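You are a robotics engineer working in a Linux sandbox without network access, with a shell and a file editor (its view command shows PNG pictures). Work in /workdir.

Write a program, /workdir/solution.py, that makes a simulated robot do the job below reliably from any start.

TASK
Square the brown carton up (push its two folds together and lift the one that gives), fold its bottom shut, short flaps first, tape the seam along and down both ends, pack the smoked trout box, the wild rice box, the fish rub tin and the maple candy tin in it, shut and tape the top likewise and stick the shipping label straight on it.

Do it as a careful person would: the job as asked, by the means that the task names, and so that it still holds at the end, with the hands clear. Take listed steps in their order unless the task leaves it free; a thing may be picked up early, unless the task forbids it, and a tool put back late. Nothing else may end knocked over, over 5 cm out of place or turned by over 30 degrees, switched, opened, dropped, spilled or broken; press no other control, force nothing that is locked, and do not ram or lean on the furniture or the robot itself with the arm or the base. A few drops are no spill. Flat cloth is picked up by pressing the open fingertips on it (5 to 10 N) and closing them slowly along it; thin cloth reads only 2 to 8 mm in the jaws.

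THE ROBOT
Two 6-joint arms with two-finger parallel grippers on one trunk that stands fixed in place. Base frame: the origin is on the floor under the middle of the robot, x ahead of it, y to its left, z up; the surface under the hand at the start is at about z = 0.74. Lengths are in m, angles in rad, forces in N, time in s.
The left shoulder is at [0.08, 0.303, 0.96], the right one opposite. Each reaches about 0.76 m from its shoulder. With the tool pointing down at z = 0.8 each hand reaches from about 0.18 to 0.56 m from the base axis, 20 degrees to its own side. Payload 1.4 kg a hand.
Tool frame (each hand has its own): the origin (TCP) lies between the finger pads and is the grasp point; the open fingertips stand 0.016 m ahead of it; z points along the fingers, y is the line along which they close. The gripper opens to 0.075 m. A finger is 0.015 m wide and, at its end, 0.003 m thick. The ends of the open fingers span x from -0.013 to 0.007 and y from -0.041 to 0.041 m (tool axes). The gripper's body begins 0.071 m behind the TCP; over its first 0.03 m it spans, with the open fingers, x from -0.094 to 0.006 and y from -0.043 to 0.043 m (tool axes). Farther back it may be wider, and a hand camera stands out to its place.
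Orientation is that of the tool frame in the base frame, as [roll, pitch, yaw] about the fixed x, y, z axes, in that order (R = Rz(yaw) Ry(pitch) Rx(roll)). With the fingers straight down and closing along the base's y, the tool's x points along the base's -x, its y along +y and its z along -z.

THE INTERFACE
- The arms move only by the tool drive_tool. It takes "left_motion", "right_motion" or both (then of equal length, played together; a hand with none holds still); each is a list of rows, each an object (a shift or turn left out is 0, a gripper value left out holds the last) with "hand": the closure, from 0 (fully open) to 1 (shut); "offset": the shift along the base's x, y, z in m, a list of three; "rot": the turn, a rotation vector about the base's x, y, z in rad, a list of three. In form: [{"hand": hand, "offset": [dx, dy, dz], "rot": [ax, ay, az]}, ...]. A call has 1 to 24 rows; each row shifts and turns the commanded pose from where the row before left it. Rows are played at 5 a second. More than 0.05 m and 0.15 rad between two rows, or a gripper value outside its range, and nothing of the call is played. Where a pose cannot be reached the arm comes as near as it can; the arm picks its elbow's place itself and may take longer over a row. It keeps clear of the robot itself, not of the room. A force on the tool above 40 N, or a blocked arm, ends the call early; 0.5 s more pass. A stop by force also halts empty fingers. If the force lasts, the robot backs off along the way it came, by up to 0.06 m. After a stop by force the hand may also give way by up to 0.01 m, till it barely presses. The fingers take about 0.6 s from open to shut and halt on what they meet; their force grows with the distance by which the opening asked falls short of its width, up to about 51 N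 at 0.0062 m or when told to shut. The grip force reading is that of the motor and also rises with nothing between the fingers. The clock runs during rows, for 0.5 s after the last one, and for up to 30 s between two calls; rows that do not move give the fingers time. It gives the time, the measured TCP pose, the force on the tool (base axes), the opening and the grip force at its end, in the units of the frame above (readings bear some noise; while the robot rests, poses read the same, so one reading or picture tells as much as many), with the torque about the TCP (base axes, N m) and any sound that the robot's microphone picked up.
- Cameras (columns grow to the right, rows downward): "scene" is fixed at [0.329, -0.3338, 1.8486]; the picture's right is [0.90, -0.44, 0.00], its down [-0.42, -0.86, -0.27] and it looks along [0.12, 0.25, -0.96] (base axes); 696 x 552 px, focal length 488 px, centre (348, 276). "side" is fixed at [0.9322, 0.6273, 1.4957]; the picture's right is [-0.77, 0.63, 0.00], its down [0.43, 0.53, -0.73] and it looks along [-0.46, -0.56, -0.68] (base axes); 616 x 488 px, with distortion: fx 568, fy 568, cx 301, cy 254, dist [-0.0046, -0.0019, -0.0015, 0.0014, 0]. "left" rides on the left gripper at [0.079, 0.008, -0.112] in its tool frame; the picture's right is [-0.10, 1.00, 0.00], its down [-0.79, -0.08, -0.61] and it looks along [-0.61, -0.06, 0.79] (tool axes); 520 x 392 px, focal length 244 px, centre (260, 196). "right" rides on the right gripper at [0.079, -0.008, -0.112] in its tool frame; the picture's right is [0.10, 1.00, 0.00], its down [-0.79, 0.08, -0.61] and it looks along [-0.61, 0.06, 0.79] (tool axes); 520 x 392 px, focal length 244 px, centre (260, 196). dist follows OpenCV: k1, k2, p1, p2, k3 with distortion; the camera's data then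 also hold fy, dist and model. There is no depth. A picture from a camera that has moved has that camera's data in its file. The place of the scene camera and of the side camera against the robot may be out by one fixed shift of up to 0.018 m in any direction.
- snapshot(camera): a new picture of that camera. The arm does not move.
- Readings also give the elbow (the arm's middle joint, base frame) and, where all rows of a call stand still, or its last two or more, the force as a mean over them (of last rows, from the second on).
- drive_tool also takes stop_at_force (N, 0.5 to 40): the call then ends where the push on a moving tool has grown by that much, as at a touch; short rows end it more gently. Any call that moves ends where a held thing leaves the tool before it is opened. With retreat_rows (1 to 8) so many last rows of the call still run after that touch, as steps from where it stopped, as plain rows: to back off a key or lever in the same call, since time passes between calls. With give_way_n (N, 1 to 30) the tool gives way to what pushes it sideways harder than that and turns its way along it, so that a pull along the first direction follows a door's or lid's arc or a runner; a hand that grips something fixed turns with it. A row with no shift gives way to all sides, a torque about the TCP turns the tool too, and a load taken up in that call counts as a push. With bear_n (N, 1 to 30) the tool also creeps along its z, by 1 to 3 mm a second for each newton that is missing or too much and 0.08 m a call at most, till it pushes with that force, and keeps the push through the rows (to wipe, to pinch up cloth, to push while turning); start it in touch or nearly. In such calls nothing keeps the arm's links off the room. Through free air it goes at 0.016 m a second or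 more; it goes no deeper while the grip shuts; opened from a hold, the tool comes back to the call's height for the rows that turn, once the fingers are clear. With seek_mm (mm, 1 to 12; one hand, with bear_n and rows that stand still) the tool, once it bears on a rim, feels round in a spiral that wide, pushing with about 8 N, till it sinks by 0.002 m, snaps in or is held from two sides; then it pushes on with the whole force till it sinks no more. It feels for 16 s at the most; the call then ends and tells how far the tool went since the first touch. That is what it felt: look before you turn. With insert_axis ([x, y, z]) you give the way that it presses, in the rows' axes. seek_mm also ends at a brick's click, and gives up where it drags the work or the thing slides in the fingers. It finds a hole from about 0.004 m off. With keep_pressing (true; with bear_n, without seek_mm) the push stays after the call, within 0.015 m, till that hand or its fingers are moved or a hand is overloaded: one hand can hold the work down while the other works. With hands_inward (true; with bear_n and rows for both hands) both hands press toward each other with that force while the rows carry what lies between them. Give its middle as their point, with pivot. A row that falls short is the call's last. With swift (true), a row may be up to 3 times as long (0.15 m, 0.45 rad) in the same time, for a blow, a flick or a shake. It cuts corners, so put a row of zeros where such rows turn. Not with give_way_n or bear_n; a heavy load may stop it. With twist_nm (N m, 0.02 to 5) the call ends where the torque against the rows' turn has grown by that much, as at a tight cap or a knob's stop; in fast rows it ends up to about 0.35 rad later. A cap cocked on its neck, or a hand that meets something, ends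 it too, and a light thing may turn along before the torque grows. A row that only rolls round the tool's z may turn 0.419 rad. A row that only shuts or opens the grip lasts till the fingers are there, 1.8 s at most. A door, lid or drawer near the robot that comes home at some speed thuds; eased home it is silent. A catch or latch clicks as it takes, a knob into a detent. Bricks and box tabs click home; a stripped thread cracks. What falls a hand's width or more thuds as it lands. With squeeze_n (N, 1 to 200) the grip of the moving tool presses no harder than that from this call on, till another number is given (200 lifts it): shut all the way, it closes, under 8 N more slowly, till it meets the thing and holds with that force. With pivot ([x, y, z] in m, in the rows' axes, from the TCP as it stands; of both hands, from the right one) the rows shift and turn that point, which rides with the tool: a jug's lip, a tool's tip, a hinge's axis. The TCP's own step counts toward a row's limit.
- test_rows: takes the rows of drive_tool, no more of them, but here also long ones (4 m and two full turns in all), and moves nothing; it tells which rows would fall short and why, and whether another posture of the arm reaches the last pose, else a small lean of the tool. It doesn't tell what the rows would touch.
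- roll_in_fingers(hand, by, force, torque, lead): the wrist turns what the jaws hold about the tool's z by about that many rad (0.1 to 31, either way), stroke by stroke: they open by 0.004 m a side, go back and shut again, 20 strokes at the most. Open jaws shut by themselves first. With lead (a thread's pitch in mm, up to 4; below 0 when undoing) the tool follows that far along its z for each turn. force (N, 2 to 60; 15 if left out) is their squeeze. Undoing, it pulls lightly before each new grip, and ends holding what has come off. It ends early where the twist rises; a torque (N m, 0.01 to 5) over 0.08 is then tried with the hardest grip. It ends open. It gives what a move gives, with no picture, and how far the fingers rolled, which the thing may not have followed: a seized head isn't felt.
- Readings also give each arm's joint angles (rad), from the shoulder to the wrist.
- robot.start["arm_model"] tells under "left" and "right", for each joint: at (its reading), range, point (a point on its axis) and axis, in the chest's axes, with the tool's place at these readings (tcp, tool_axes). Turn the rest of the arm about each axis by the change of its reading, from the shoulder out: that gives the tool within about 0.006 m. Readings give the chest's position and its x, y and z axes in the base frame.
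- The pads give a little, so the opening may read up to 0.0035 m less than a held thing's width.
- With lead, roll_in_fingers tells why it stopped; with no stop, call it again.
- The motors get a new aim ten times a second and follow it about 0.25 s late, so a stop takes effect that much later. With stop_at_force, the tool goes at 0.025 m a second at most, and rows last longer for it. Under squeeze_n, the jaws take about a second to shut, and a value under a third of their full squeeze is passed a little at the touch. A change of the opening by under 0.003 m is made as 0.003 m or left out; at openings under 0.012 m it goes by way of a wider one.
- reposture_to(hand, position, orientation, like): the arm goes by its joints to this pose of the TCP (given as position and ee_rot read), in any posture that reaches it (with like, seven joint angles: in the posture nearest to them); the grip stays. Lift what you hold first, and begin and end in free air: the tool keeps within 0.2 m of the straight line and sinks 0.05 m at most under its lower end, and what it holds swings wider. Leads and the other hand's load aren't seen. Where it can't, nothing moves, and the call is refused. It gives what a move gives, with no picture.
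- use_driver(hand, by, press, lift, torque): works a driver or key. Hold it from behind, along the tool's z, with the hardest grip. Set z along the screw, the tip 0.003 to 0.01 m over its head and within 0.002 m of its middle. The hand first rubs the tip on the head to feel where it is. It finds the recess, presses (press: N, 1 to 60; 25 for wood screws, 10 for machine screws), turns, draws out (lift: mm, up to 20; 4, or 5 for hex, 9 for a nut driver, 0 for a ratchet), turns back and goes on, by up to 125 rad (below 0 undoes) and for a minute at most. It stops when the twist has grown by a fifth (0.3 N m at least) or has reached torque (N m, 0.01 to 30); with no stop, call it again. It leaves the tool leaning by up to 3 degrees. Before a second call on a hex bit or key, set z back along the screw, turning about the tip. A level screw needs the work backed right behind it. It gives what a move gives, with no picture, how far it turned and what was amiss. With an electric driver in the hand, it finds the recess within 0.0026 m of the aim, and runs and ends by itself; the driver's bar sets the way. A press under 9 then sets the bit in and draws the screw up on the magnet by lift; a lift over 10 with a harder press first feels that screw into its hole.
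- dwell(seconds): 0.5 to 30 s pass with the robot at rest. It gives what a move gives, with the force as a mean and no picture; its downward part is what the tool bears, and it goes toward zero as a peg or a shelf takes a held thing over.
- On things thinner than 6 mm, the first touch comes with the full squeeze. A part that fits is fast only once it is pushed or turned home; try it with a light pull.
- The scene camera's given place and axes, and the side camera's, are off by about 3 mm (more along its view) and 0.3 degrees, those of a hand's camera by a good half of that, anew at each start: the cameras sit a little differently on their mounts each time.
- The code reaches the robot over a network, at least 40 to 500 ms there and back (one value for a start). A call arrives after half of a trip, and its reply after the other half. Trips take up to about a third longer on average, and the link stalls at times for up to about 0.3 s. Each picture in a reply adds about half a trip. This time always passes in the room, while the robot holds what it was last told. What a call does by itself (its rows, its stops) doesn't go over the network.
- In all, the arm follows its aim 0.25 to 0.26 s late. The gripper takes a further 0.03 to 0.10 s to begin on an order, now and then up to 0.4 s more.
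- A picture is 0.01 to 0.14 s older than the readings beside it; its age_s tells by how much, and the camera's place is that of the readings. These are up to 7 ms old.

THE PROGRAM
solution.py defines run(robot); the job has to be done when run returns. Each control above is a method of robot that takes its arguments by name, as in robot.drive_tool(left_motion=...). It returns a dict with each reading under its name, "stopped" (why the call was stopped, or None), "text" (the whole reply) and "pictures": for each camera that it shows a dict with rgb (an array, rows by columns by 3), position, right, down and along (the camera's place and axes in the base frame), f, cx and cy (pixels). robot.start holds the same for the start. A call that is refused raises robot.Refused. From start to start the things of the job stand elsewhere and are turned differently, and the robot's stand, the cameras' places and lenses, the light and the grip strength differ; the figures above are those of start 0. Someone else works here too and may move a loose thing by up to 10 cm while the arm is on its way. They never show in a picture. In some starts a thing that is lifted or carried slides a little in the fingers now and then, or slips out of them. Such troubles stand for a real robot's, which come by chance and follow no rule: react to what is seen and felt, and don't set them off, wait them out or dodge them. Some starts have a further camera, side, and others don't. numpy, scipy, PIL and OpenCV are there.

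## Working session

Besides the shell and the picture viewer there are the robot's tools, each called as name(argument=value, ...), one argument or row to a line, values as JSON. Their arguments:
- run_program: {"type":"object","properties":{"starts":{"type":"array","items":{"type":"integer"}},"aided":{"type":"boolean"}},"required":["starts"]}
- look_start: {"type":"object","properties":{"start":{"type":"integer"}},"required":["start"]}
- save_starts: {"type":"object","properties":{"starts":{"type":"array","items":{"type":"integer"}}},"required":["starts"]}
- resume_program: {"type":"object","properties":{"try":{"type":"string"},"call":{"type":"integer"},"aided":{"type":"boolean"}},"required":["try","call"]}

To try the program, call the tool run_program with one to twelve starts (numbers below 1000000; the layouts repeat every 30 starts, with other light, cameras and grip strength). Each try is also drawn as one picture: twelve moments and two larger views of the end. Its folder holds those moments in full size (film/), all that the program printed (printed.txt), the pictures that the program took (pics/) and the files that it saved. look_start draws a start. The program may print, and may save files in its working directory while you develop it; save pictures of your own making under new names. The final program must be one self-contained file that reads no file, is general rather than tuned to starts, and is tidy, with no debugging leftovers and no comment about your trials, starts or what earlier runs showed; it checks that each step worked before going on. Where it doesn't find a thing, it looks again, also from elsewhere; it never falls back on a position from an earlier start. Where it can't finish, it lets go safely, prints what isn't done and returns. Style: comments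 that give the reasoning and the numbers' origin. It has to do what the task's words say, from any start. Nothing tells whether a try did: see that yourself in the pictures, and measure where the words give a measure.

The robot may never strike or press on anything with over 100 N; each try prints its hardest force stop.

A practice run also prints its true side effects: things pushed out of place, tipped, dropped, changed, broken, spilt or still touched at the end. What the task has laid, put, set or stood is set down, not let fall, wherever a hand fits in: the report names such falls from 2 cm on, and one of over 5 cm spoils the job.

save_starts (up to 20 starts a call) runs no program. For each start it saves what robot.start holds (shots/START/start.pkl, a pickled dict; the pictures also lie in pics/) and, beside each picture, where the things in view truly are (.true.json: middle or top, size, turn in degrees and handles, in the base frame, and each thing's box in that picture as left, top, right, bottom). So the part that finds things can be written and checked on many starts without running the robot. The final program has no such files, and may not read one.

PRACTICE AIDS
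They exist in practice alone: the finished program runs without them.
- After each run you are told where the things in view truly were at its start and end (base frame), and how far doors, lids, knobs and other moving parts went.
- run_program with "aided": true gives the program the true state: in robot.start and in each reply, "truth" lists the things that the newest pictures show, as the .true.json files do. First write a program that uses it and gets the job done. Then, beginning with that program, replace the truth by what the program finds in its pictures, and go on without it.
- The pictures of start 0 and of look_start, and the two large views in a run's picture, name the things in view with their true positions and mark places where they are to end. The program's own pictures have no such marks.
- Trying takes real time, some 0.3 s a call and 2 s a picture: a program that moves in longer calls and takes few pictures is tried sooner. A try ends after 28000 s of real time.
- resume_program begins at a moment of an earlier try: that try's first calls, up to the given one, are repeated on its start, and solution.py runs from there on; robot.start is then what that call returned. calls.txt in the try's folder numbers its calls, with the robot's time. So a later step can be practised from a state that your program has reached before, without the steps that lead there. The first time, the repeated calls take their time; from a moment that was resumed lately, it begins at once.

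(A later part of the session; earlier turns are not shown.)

View /workdir/runs/121_start228/film.png

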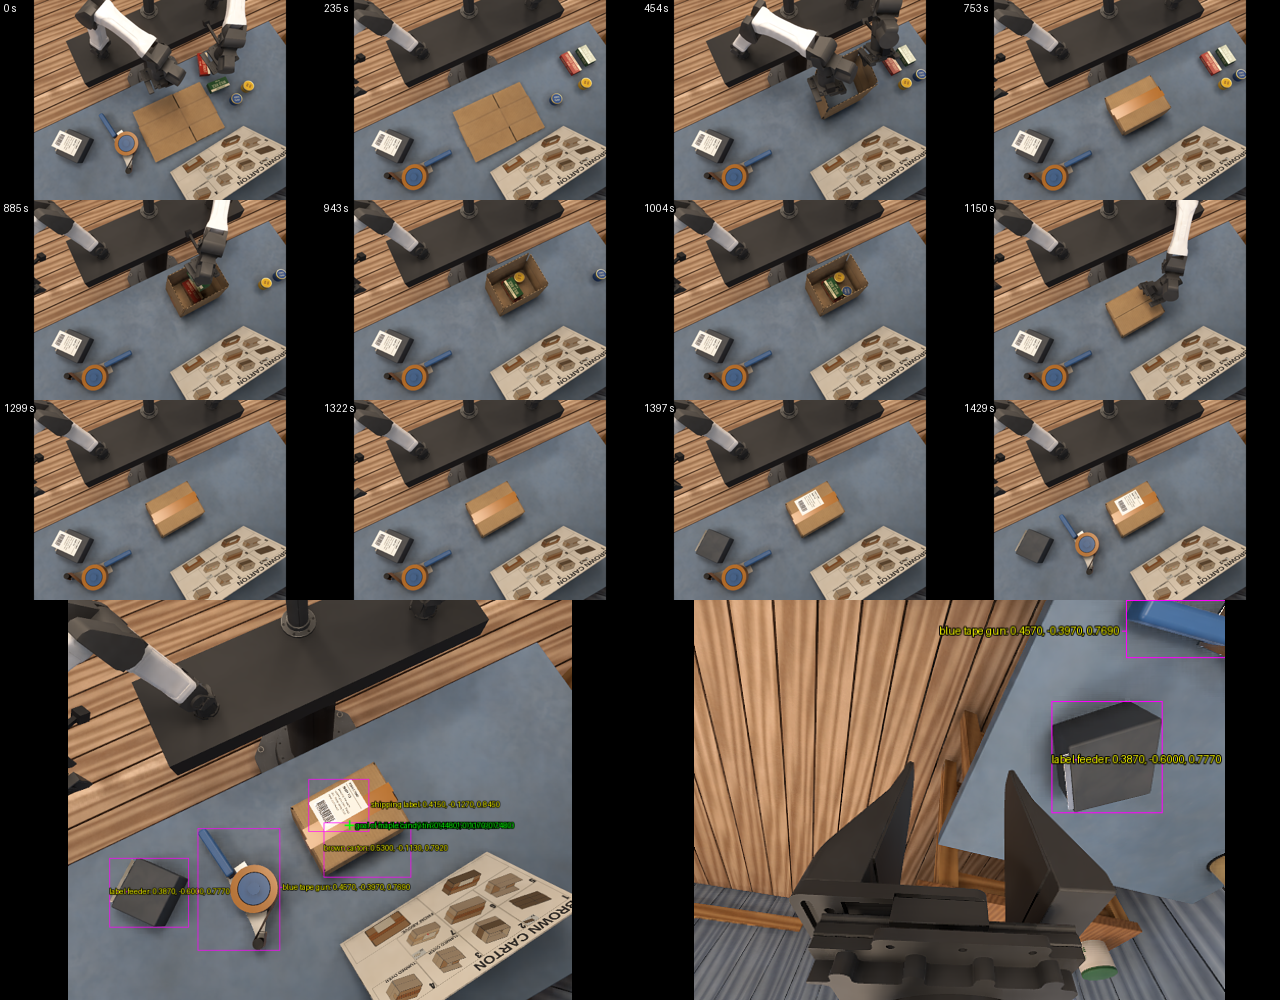

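```bash
cd /workdir; ls runs/121_start228 runs/121_start228/film
```

```text
runs/121_start228:
calls.txt
film
film.png
log.txt
pics
printed.txt
rec.pkl
solution.py

runs/121_start228/film:
00_0s.png
01_235s.png
02_454s.png
03_753s.png
04_885s.png
05_943s.png
06_1004s.png
07_1150s.png
08_1299s.png
09_1322s.png
10_1397s.png
11_1429s.png
```

```bash
cd /workdir; cat parts/00* parts/10* parts/20*
```

```text
"""Square up a carton, shut and tape its bottom, pack it, shut and tape its top, and label it.

Lengths are in m, forces in N, headings and tilts in degrees, joint angles in rad.
A carton's heading h is the direction across it: ahead(h) points to its far long
wall and ahead(h + 90) along the seam, to the robot's left.
"""
import itertools
import math
import re
from collections import namedtuple

import cv2
import numpy as np
from scipy import ndimage, optimize

# ---------------------------------------------------------------- geometry

X, Y, Z = np.eye(3)
ZERO = np.zeros(3)
SIDE = {"left": 1, "right": -1}
TABLE = 0.74


class Failed(Exception):
    """A step did not work."""


class Stopped(Failed):
    """The robot stopped an arm."""


def vec(*values):
    return np.array(values, float)


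def norm(v):
    return float(np.linalg.norm(v))


def unit(v):
    return v / np.linalg.norm(v)


def at_height(p, z):
    return vec(p[0], p[1], z)


def ahead(heading):
    a = math.radians(heading)
    return vec(math.cos(a), math.sin(a), 0)


def heading_of(v):
    return math.degrees(math.atan2(v[1], v[0]))


def wrap(angle, period=360):
    return (angle + period / 2) % period - period / 2


def spin(rotation_vector):
    return cv2.Rodrigues(np.asarray(rotation_vector, float))[0]


def rotvec(R):
    return cv2.Rodrigues(R)[0].ravel()


def turn(axis, degrees):
    return spin(axis * math.radians(degrees))


def frame(z, x):
    """Axes with the given z, and with x as near to the given x as can be."""
    z = unit(z)
    x = unit(x - z * (x @ z))
    return np.stack([x, np.cross(z, x), z], 1)


DOWN = frame(-Z, -X)


def down(yaw=0, pitch=0, roll=0):
    """Fingers down, their tips leaning by pitch towards ahead(yaw) and by roll to its left."""
    return turn(Z, yaw) @ turn(X, roll) @ turn(Y, -pitch) @ DOWN


def tip_at(p, R, x=0.0, y=0.0):
    """The TCP that brings the point (x, y) of the fingers' ends, 0.016 ahead of it, to p."""
    return p - R @ vec(x, y, 0.016)


def closure(opening):
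    return 1 - opening / 0.075


# ---------------------------------------------------------------- kinematics

# The chain of robot.start["arm_model"], with the upper arm upright and the rest pointing ahead
# at zero. Its third joint is fixed, which leaves six. Each link is the one after its joint.
JOINT_AXES = (Z, Y, Y, Y, Z, X)
LINKS = (vec(0.02, 0, 0), vec(0, 0, 0.264), vec(0.245, 0, 0.06), vec(0.074, 0, 0), ZERO,
         vec(0.1663, 0, -0.044))
TOOL_AT_ZERO = frame(X, -Z)
LOWEST = vec(-2.5, -1.536, -1.536, -1.536, -1.536, -2.059)
HIGHEST = vec(2.5, 2.059, 1.483, 1.536, 1.536, 2.059)
STRETCH = 0.514  # from shoulder to wrist, with the elbow 0.2 rad short of straight
CAMERA = vec(0.087, 0, -0.122)  # in the tool frame: its housing, a cube of 0.034 m
GRIPPER = [vec(x, y, -0.071) for x in (-0.094, 0.006) for y in (-0.043, 0.043)]  # its body's corners
PLATE_EDGE = 0.16  # the plate that bears the arms ends here; it spans y = +-0.45 at z = 0.85


def shoulder(hand):
    return vec(0.06, 0.3 * SIDE[hand], 0.96)


def chain(hand, q):
    """The TCP, the tool's axes, and a point and the direction of each joint's axis."""
    p, R, points, axes = shoulder(hand), np.eye(3), [], []
    for angle, axis, link in zip(q, JOINT_AXES, LINKS):
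        points.append(p)
        axes.append(R @ axis)
        R = R @ spin(axis * angle)
        p = p + R @ link
    return p, R @ TOOL_AT_ZERO, np.array(points), np.array(axes)


def forward(hand, q):
    return chain(hand, q)[:2]


def inverse(hand, p, R):
    """Joint angles for a pose, or for the nearest at full stretch; and the reach that is to spare."""
    M = R @ TOOL_AT_ZERO.T
    x, y, z = p - M @ LINKS[5] - shoulder(hand)
    azimuth = math.atan2(y, x)
    M = spin(-Z * azimuth) @ M
    pitch = math.atan2(-M[2, 0], M[0, 0])
    out = math.hypot(x, y) - LINKS[0][0] - LINKS[3][0] * math.cos(pitch)
    up = z + LINKS[3][0] * math.sin(pitch)
    upper, fore = LINKS[1][2], math.hypot(*LINKS[2])
    distance = math.hypot(out, up)
    bend = math.acos(max(-1, (min(distance, STRETCH) ** 2 - upper ** 2 - fore ** 2) / (2 * upper * fore)))
    lift = math.atan2(out, up) - math.atan2(fore * math.sin(bend), upper + fore * math.cos(bend))
    elbow = bend - math.atan2(LINKS[2][0], LINKS[2][2])
    q = vec(azimuth, lift, elbow, wrap(pitch - lift - elbow, 2 * math.pi),
            math.asin(max(-1, min(1, M[1, 0]))), math.atan2(-M[1, 2], M[1, 1]))
    return q, STRETCH - distance


def joint_torques(hand, q, forces):
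    """The joints' torques from forces, given as (place in the tool's frame, force)."""
    p, R, points, axes = chain(hand, q)
    return sum((np.cross(p + R @ place - points, force) * axes).sum(1) for place, force in forces)


# ---------------------------------------------------------------- motion

# A joint trails its command by torque / STIFFNESS and by its FRICTION band: both follow from
# commanded against read joint angles. Beyond the reading it gives way by FLEX, as the hand
# cameras show. The hand's weight, and its place in the tool frame, serve only for that sag.
STIFFNESS = vec(80, 80, 80, 10, 10, 10)
FRICTION = vec(0.0045, 0.009, 0.008, 0.008, 0.009, 0.007)
FLEX = np.radians([0, 0.1, 0.09, 0.4, 0.8, 0])
HAND_WEIGHT = (vec(-0.032, 0, -0.11), -7.5 * Z)
FINGERTIPS = vec(0, 0, 0.012)
LADEN_FRICTION = vec(0, 0.017, 0.015, 0.037, 0, 0)  # of the joints that lift, under the tape gun

# A waypoint: the true pose, the closure, and the force to press with. None keeps the last.
Way = namedtuple("Way", "p R grip push", defaults=[None] * 4)


class Arm:
    """One arm: turns true poses into commands, and readings into true poses."""

    def __init__(self, hand, reading):
        self.hand = hand
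        self.offsets, self.shift = np.zeros(6), ZERO  # true less read; set by calibrate()
        self.load, self.contact = (ZERO, 0.0), FINGERTIPS
        self.origin = None  # the pose at which it took what it carries
        self.daring = 1.0  # the share of the bounds in aim() that it uses
        self.barred = []  # the poses of grips that it did not get to
        self.update(reading)
        self.restart()

    def update(self, reading):
        roll, pitch, yaw = reading[self.hand + "_ee_rot"]
        self.read_pose = (vec(*reading[self.hand + "_position"]),
                          spin(Z * yaw) @ spin(Y * pitch) @ spin(X * roll))
        self.read_q = inverse(self.hand, *self.read_pose)[0]
        self.opening = reading[self.hand + "_grip_width"]

    def restart(self):
        """Go on from where the arm is."""
        self.take_stop()
        self.push, self.rubbing, self.trim = ZERO, np.zeros(6), np.zeros(6)
        self.q, (self.p, self.R) = self.true_q(), self.pose()

    def take_stop(self):
        """A stop makes the pose of that moment the command. A load then draws the arm down from it."""
        self.sent = forward(self.hand, self.read_q + 0.75 * self.bearing(self.read_q) / STIFFNESS)
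        self.unsure = True

    def take_back(self, steps, metres=math.inf, radians=math.inf):
        """Take the last rows out of the command, or so much of them."""
        for step in steps[::-1]:
            shift, twist = (v * min(1, most / max(norm(v), 1e-9))
                            for v, most in ((vec(*step["offset"]), metres), (vec(*step["rot"]), radians)))
            self.sent = (self.sent[0] - shift, spin(-twist) @ self.sent[1])
            metres, radians = metres - norm(shift), radians - norm(twist)

    def find_command(self):
        """After a stop the command is in some doubt. At rest in free air, the lag shows its error."""
        p, R = self.pose()
        if self.unsure and (norm(p - self.p) > 0.005 or norm(rotvec(R @ self.R.T)) > 0.03):
            self.sent = (self.sent[0] + p - self.p, R @ self.R.T @ self.sent[1])
        self.unsure = False

    def bearing(self, q):
        place, weight = self.load
        return joint_torques(self.hand, q, [(place, weight * Z)])

    def pressing(self, q):
        return joint_torques(self.hand, q, [(self.contact, self.push)])

    def sag(self, q):
        return FLEX * (joint_torques(self.hand, q, [HAND_WEIGHT]) - self.bearing(q) - self.pressing(q))

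    def true_q(self):
        return self.read_q + self.offsets + self.sag(self.read_q)

    def pose(self):
        p, R = forward(self.hand, self.true_q())
        return p + self.shift, R

    def lag(self):
        """Where the TCP is, less where it should be."""
        return self.pose()[0] - self.p

    def plan(self):
        return Way(self.p, self.R, None, self.push)

    def carry(self, mass_at, weight):
        """Bear a weight that hangs at this point from here on."""
        self.load = (self.R.T @ (mass_at - self.p), weight)

    def aim(self, p, R, push):
        """The pose to command so that the tool comes to rest at p, R and presses with push.

        The robot takes an arm for blocked that gets 0.1 m or 0.41 rad from its command, so the push
        is cut back before that. In free air the bound is 0.28 rad at the end of a call. Near that, a
        second command is given to end a call with. It leaves part of the load to the joints' friction.
        """
        q = inverse(self.hand, p - self.shift, R)[0]
        # A joint's friction changes sides within 0.002 rad of turning back.
        self.rubbing = np.clip(self.rubbing + (q - self.q) / 0.002, -1, 1)
        self.trim = self.trim * math.exp(-norm(q - self.q) / 0.8)  # it holds near where it was found
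        self.q, self.p, self.R, self.push = q, p, R, push
        rest = q - self.offsets - self.sag(q)
        free = rest + self.bearing(q) / STIFFNESS + FRICTION * self.rubbing + self.trim
        lead, read = self.pressing(q) / STIFFNESS, forward(self.hand, rest)[0]
        bounds = vec(0.092, 0.086, 0.36 if self.load[1] else 0.385) * self.daring  # a laden wrist strays more
        for part in np.linspace(1, 0, 41):
            command = forward(self.hand, np.clip(free + part * lead, LOWEST + 0.005, HIGHEST - 0.005))
            twist = norm(rotvec(command[1] @ R.T))
            if np.all((norm(command[0] - p), norm(command[0] - read), twist) < bounds):
                break
        if not self.load[1] or norm(push) > 3 or twist < 0.215:
            return command, None
        ease = (LADEN_FRICTION > 0) * (LADEN_FRICTION - FRICTION * self.rubbing)
        return command, forward(self.hand, free + lead + ease)

    def margin(self, p, R):
        """How far a pose is from the arm's limits, in rad; 0.01 m counts as 0.08 rad."""
        q, spare = inverse(self.hand, p - self.shift, R)
        q = q - self.offsets
        p, R = forward(self.hand, q)  # the robot keeps clear of its plate and shoulder by its readings
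        for part, over in ((CAMERA, 1.04), *((corner, 0.885) for corner in GRIPPER)):
            x, y, z = p + R @ part
            spare = min(spare, max(x - PLATE_EDGE - 0.015, abs(y) - 0.47, z - over))
        return min((q - LOWEST).min(), (HIGHEST - q).min(), 8 * spare)

    def leaned(self, p, R):
        """R, leaned away from the shoulder by as little as it takes to reach p with ease."""
        axis = np.cross(unit(at_height(p - shoulder(self.hand), 0)), Z)
        return max((turn(axis, lean) @ R for lean in range(0, 62, 2)), key=lambda Q: min(self.margin(p, Q), 0.12))

    def raised(self, p, R, grip=None):
        """A waypoint in free air, where the tool may lean if it has to."""
        return Way(p, self.leaned(p, R), grip, ZERO)

    def rise(self, z):
        return self.raised(at_height(self.p, max(z, self.p[2])), self.R)

    def swing(self, *goals):
        """Waypoints that go to each goal by turning all joints evenly."""
        q, ways = self.q, []
        for goal in goals:
            end = inverse(self.hand, goal.p - self.shift, goal.R)[0]
            for f in np.linspace(0, 1, 2 + int(np.abs(end - q).max() / 0.12))[1:]:
                p, R = forward(self.hand, q + (end - q) * f)
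                ways.append(Way(p + self.shift, R, goal.grip, ZERO))
            q = end
        return ways


class Rig:
    """Both arms and the cameras."""

    def __init__(self, robot):
        self.robot = robot
        self.arms = {hand: Arm(hand, robot.start) for hand in SIDE}
        self.left, self.right = self.arms["left"], self.arms["right"]
        self.mounts = {camera: np.zeros(6) for camera in ("scene", *SIDE)}
        self.table_colours = {}
        self.doubted = []  # see still_there()
        self.stops = 0

    def call(self, control, **arguments):
        try:
            reply = getattr(self.robot, control)(**arguments)
        except self.robot.Refused as refusal:
            raise Failed(f"a call was refused ({refusal})")
        if "left_position" in reply:
            for arm in self.arms.values():
                arm.update(reply)
        return reply

    def move(self, left=None, right=None, step=0.03, swivel=0.11, hold=0, jolts=1):
        """Lead the hands through their waypoints in step, then stay for hold rows. So many stops are borne."""
        lists = {self.arms[hand]: ways if isinstance(ways, list) else [ways]
                 for hand, ways in (("left", left), ("right", right)) if ways is not None}
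        plans = [{arm: arm.plan() for arm in lists}]
        for ways in itertools.zip_longest(*lists.values(), fillvalue=Way()):
            legs, count = {}, 1
            for (arm, (p, R, _, push)), way in zip(plans[-1].items(), ways):
                shift = ZERO if way.p is None else way.p - p
                twist = ZERO if way.R is None else rotvec(way.R @ R.T)
                extra = ZERO if way.push is None else way.push - push
                legs[arm] = (p, R, push, shift, twist, extra, way.grip)
                # Forces grow by 2 N a row at most.
                count = max(count, math.ceil(max(norm(shift) / step, norm(twist) / swivel, norm(extra) / 2) - 1e-6))
            plans += [{arm: Way(p + shift * f, spin(twist * f) @ R, grip, push + extra * f)
                       for arm, (p, R, push, shift, twist, extra, grip) in legs.items()}
                      for f in np.arange(1, count + 1) / count]
        plans = plans[1:] + plans[-1:] * hold
        mishaps = 0
        while plans:
            stopped, hand, plans = self.play(plans)
            if stopped:
                self.stops += 1
                # A held thing "leaves" when a flap slides off the fingers, too; true losses show in
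                # the opening. Arms this soft reach the force limit only in the jolt of a touch. And
                # one that is "blocked" while it presses has merely been led too far.
                too_far = "blocked" in stopped and hand and norm(plans[0][self.arms[hand]].push) > 3
                mishaps += "held thing left" not in stopped
                harmless = too_far or "held thing left" in stopped or "passed its limit" in stopped
                if not hand or not harmless or mishaps > jolts:
                    for arm in self.arms.values():
                        arm.restart()
                    raise Stopped(f"an arm stopped ({stopped})")
                if too_far:
                    self.arms[hand].daring *= 0.92
                # The stop also takes the push from an arm that was holding still.
                plans = [{arm: plan.get(arm, arm.plan()) for arm in self.arms.values()} for plan in plans]
                for arm in self.arms.values():
                    arm.take_stop()

    def play(self, plans):
        """Send the plans in calls of 24 rows of 0.05 m and 0.15 rad.

        Returns why the robot stopped, if it did, the hand at fault, and the plans that are left.
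        """
        def add(row, source):
            """Go as far towards the row as one row may; say whether that is all the way."""
            gaps = {arm: (p - arm.sent[0], rotvec(R @ arm.sent[1].T), grip) for arm, ((p, R), _, grip) in row.items()}
            size = max(max(norm(shift) / 0.049, norm(twist) / 0.148) for shift, twist, _ in gaps.values())
            parts = max(1, math.ceil(size))
            for arm, (shift, twist, grip) in gaps.items():
                step = {"offset": (shift / parts).tolist(), "rot": (twist / parts).tolist()}
                motions[arm].append(step if grip is None else dict(step, hand=float(grip)))
                arm.sent = (arm.sent[0] + shift / parts, spin(twist / parts) @ arm.sent[1])
            sources.append(source)
            return parts == 1

        rows = [{arm: (*arm.aim(p, R, push), grip) for arm, (p, R, grip, push) in plan.items()} for plan in plans]
        easing, done = any(eased for row in rows for _, eased, _ in row.values()), 0
        while done < len(rows):
            motions, sources = {arm: [] for arm in rows[0]}, []
            while done < len(rows) and len(sources) < 24 - 3 * easing:
                done += add(rows[done], done)
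            last = rows[sources[-1]]
            if any(eased for _, eased, _ in last.values()):  # two rows to get there first
                closing = {arm: (eased or pose, None, grip) for arm, (pose, eased, grip) in last.items()}
                for row in (last, last, closing):
                    add(row, sources[-1])
            reply = self.call("drive_tool", **{arm.hand + "_motion": m for arm, m in motions.items()})
            if reply["stopped"]:
                at = re.search(r"row (\d+) \((left|right)", reply["stopped"])
                return reply["stopped"], at and at[2], plans[sources[int(at[1]) - 1] if at else 0:]
            short = re.search(r"(left|right) hand out of reach.*?row (\d+).*short by ([\d.]+) m and ([\d.]+)",
                              reply["text"])
            if short:  # that row was the call's last, and the command went no farther than the arm
                culprit, played = self.arms[short[1]], int(short[2])
                for arm, motion in motions.items():
                    arm.take_back(motion[played:])
                culprit.take_back(motions[culprit][:played], float(short[3]), float(short[4]))
                culprit.unsure, done = True, sources[played - 1] + 1
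        if any(norm(p - arm.sent[0]) > 0.06 for arm, ((p, _), _, _) in rows[-1].items()):
            return "its goal is out of reach", None, []
        return None, None, []

    def travel(self, left=None, right=None):
        """A quick move through free air."""
        self.move(left, right, step=0.045, swivel=0.14)

    def settle(self, *hands):
        """In free air: take out what the joints' friction has left, down to 2 mm and a degree."""
        for _ in range(2):
            ways = {}
            for hand in hands:
                arm = self.arms[hand]
                p, R = arm.pose()
                if norm(p - arm.p) > 0.002 or norm(rotvec(R @ arm.R.T)) > 0.015:
                    error = arm.q - arm.true_q()
                    off = np.abs(error) > 0.002
                    arm.rubbing = np.where(off, np.sign(error), arm.rubbing)
                    arm.trim = np.clip(arm.trim + np.where(off, 0.8 * error, 0), -0.04, 0.04)
                    ways[hand] = Way()
            if ways:
                self.move(**ways)

    def reach(self, step=0.015, **ways):
        """The last stretch to a grip. Say whether the fingers got there without meeting anything."""
        try:
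            self.move(step=step, **ways)
            if all(norm(self.arms[hand].lag()) < 0.009 for hand in ways):
                self.settle(*ways)
                return True
        except Stopped:
            pass
        return False

    def park(self, *hands):
        """Beside the trunk, where the scene camera sees past the arms."""
        goals = {hand: Way(vec(0.16, 0.58 * SIDE[hand], 1.0), down(75 * SIDE[hand])) for hand in hands}
        ways = {hand: self.arms[hand].swing(goal) for hand, goal in goals.items()
                if norm(self.arms[hand].p - goal.p) > 0.02}
        if ways:
            self.travel(**ways)
            for hand in ways:
                self.arms[hand].find_command()

    def look(self, camera="scene"):
        picture = self.call("snapshot", camera=camera)["pictures"][camera]
        view = View(picture, self.arms.get(camera), self.table_colours.get(camera))
        return view.corrected(self.mounts[camera], self.arms.get(camera))


class View:
    """A picture and its camera. Axes: right, down, along."""

    def __init__(self, picture, arm, table_colour):
        self.rgb, self.f, self.table_colour = np.asarray(picture["rgb"]), picture["f"], table_colour
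        self.centre = vec(picture["cx"], picture["cy"]) - 0.5  # counted from a pixel's middle
        self.p, self.R = vec(*picture["position"]), frame(vec(*picture["along"]), vec(*picture["right"]))
        self.hand = arm.hand if arm else None
        if arm:
            p, R = arm.read_pose
            self.mount = (R.T @ (self.p - p), R.T @ self.R)
            self.q = arm.read_q + arm.sag(arm.read_q)
        else:
            self.mount = (self.p, self.R)

    def place(self, error, offsets=None, shift=None):
        """The camera's pose for an error (shift, turn) of its mount and for its arm's errors."""
        p, R = self.mount[0] + error[:3], spin(error[3:]) @ self.mount[1]
        if self.hand:
            tcp, tool = forward(self.hand, self.q + offsets)
            return tcp + shift + tool @ p, tool @ R
        return p, R

    def corrected(self, error, arm):
        self.p, self.R = self.place(error, arm.offsets, arm.shift) if arm else self.place(error)
        return self

    def project(self, points):
        seen = (np.asarray(points) - self.p) @ self.R
        return self.centre + self.f * seen[..., :2] / np.maximum(seen[..., 2:], 0.01)

    def bearings(self, pixels):
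        flat = (np.asarray(pixels, float) - self.centre) / self.f
        rays = np.concatenate([flat, np.ones_like(flat[..., :1])], -1)
        return rays / np.linalg.norm(rays, axis=-1, keepdims=True)

    def on_plane(self, pixels, z):
        rays = self.bearings(pixels) @ self.R.T
        return self.p + rays * (z - self.p[2]) / rays[..., 2:]
```

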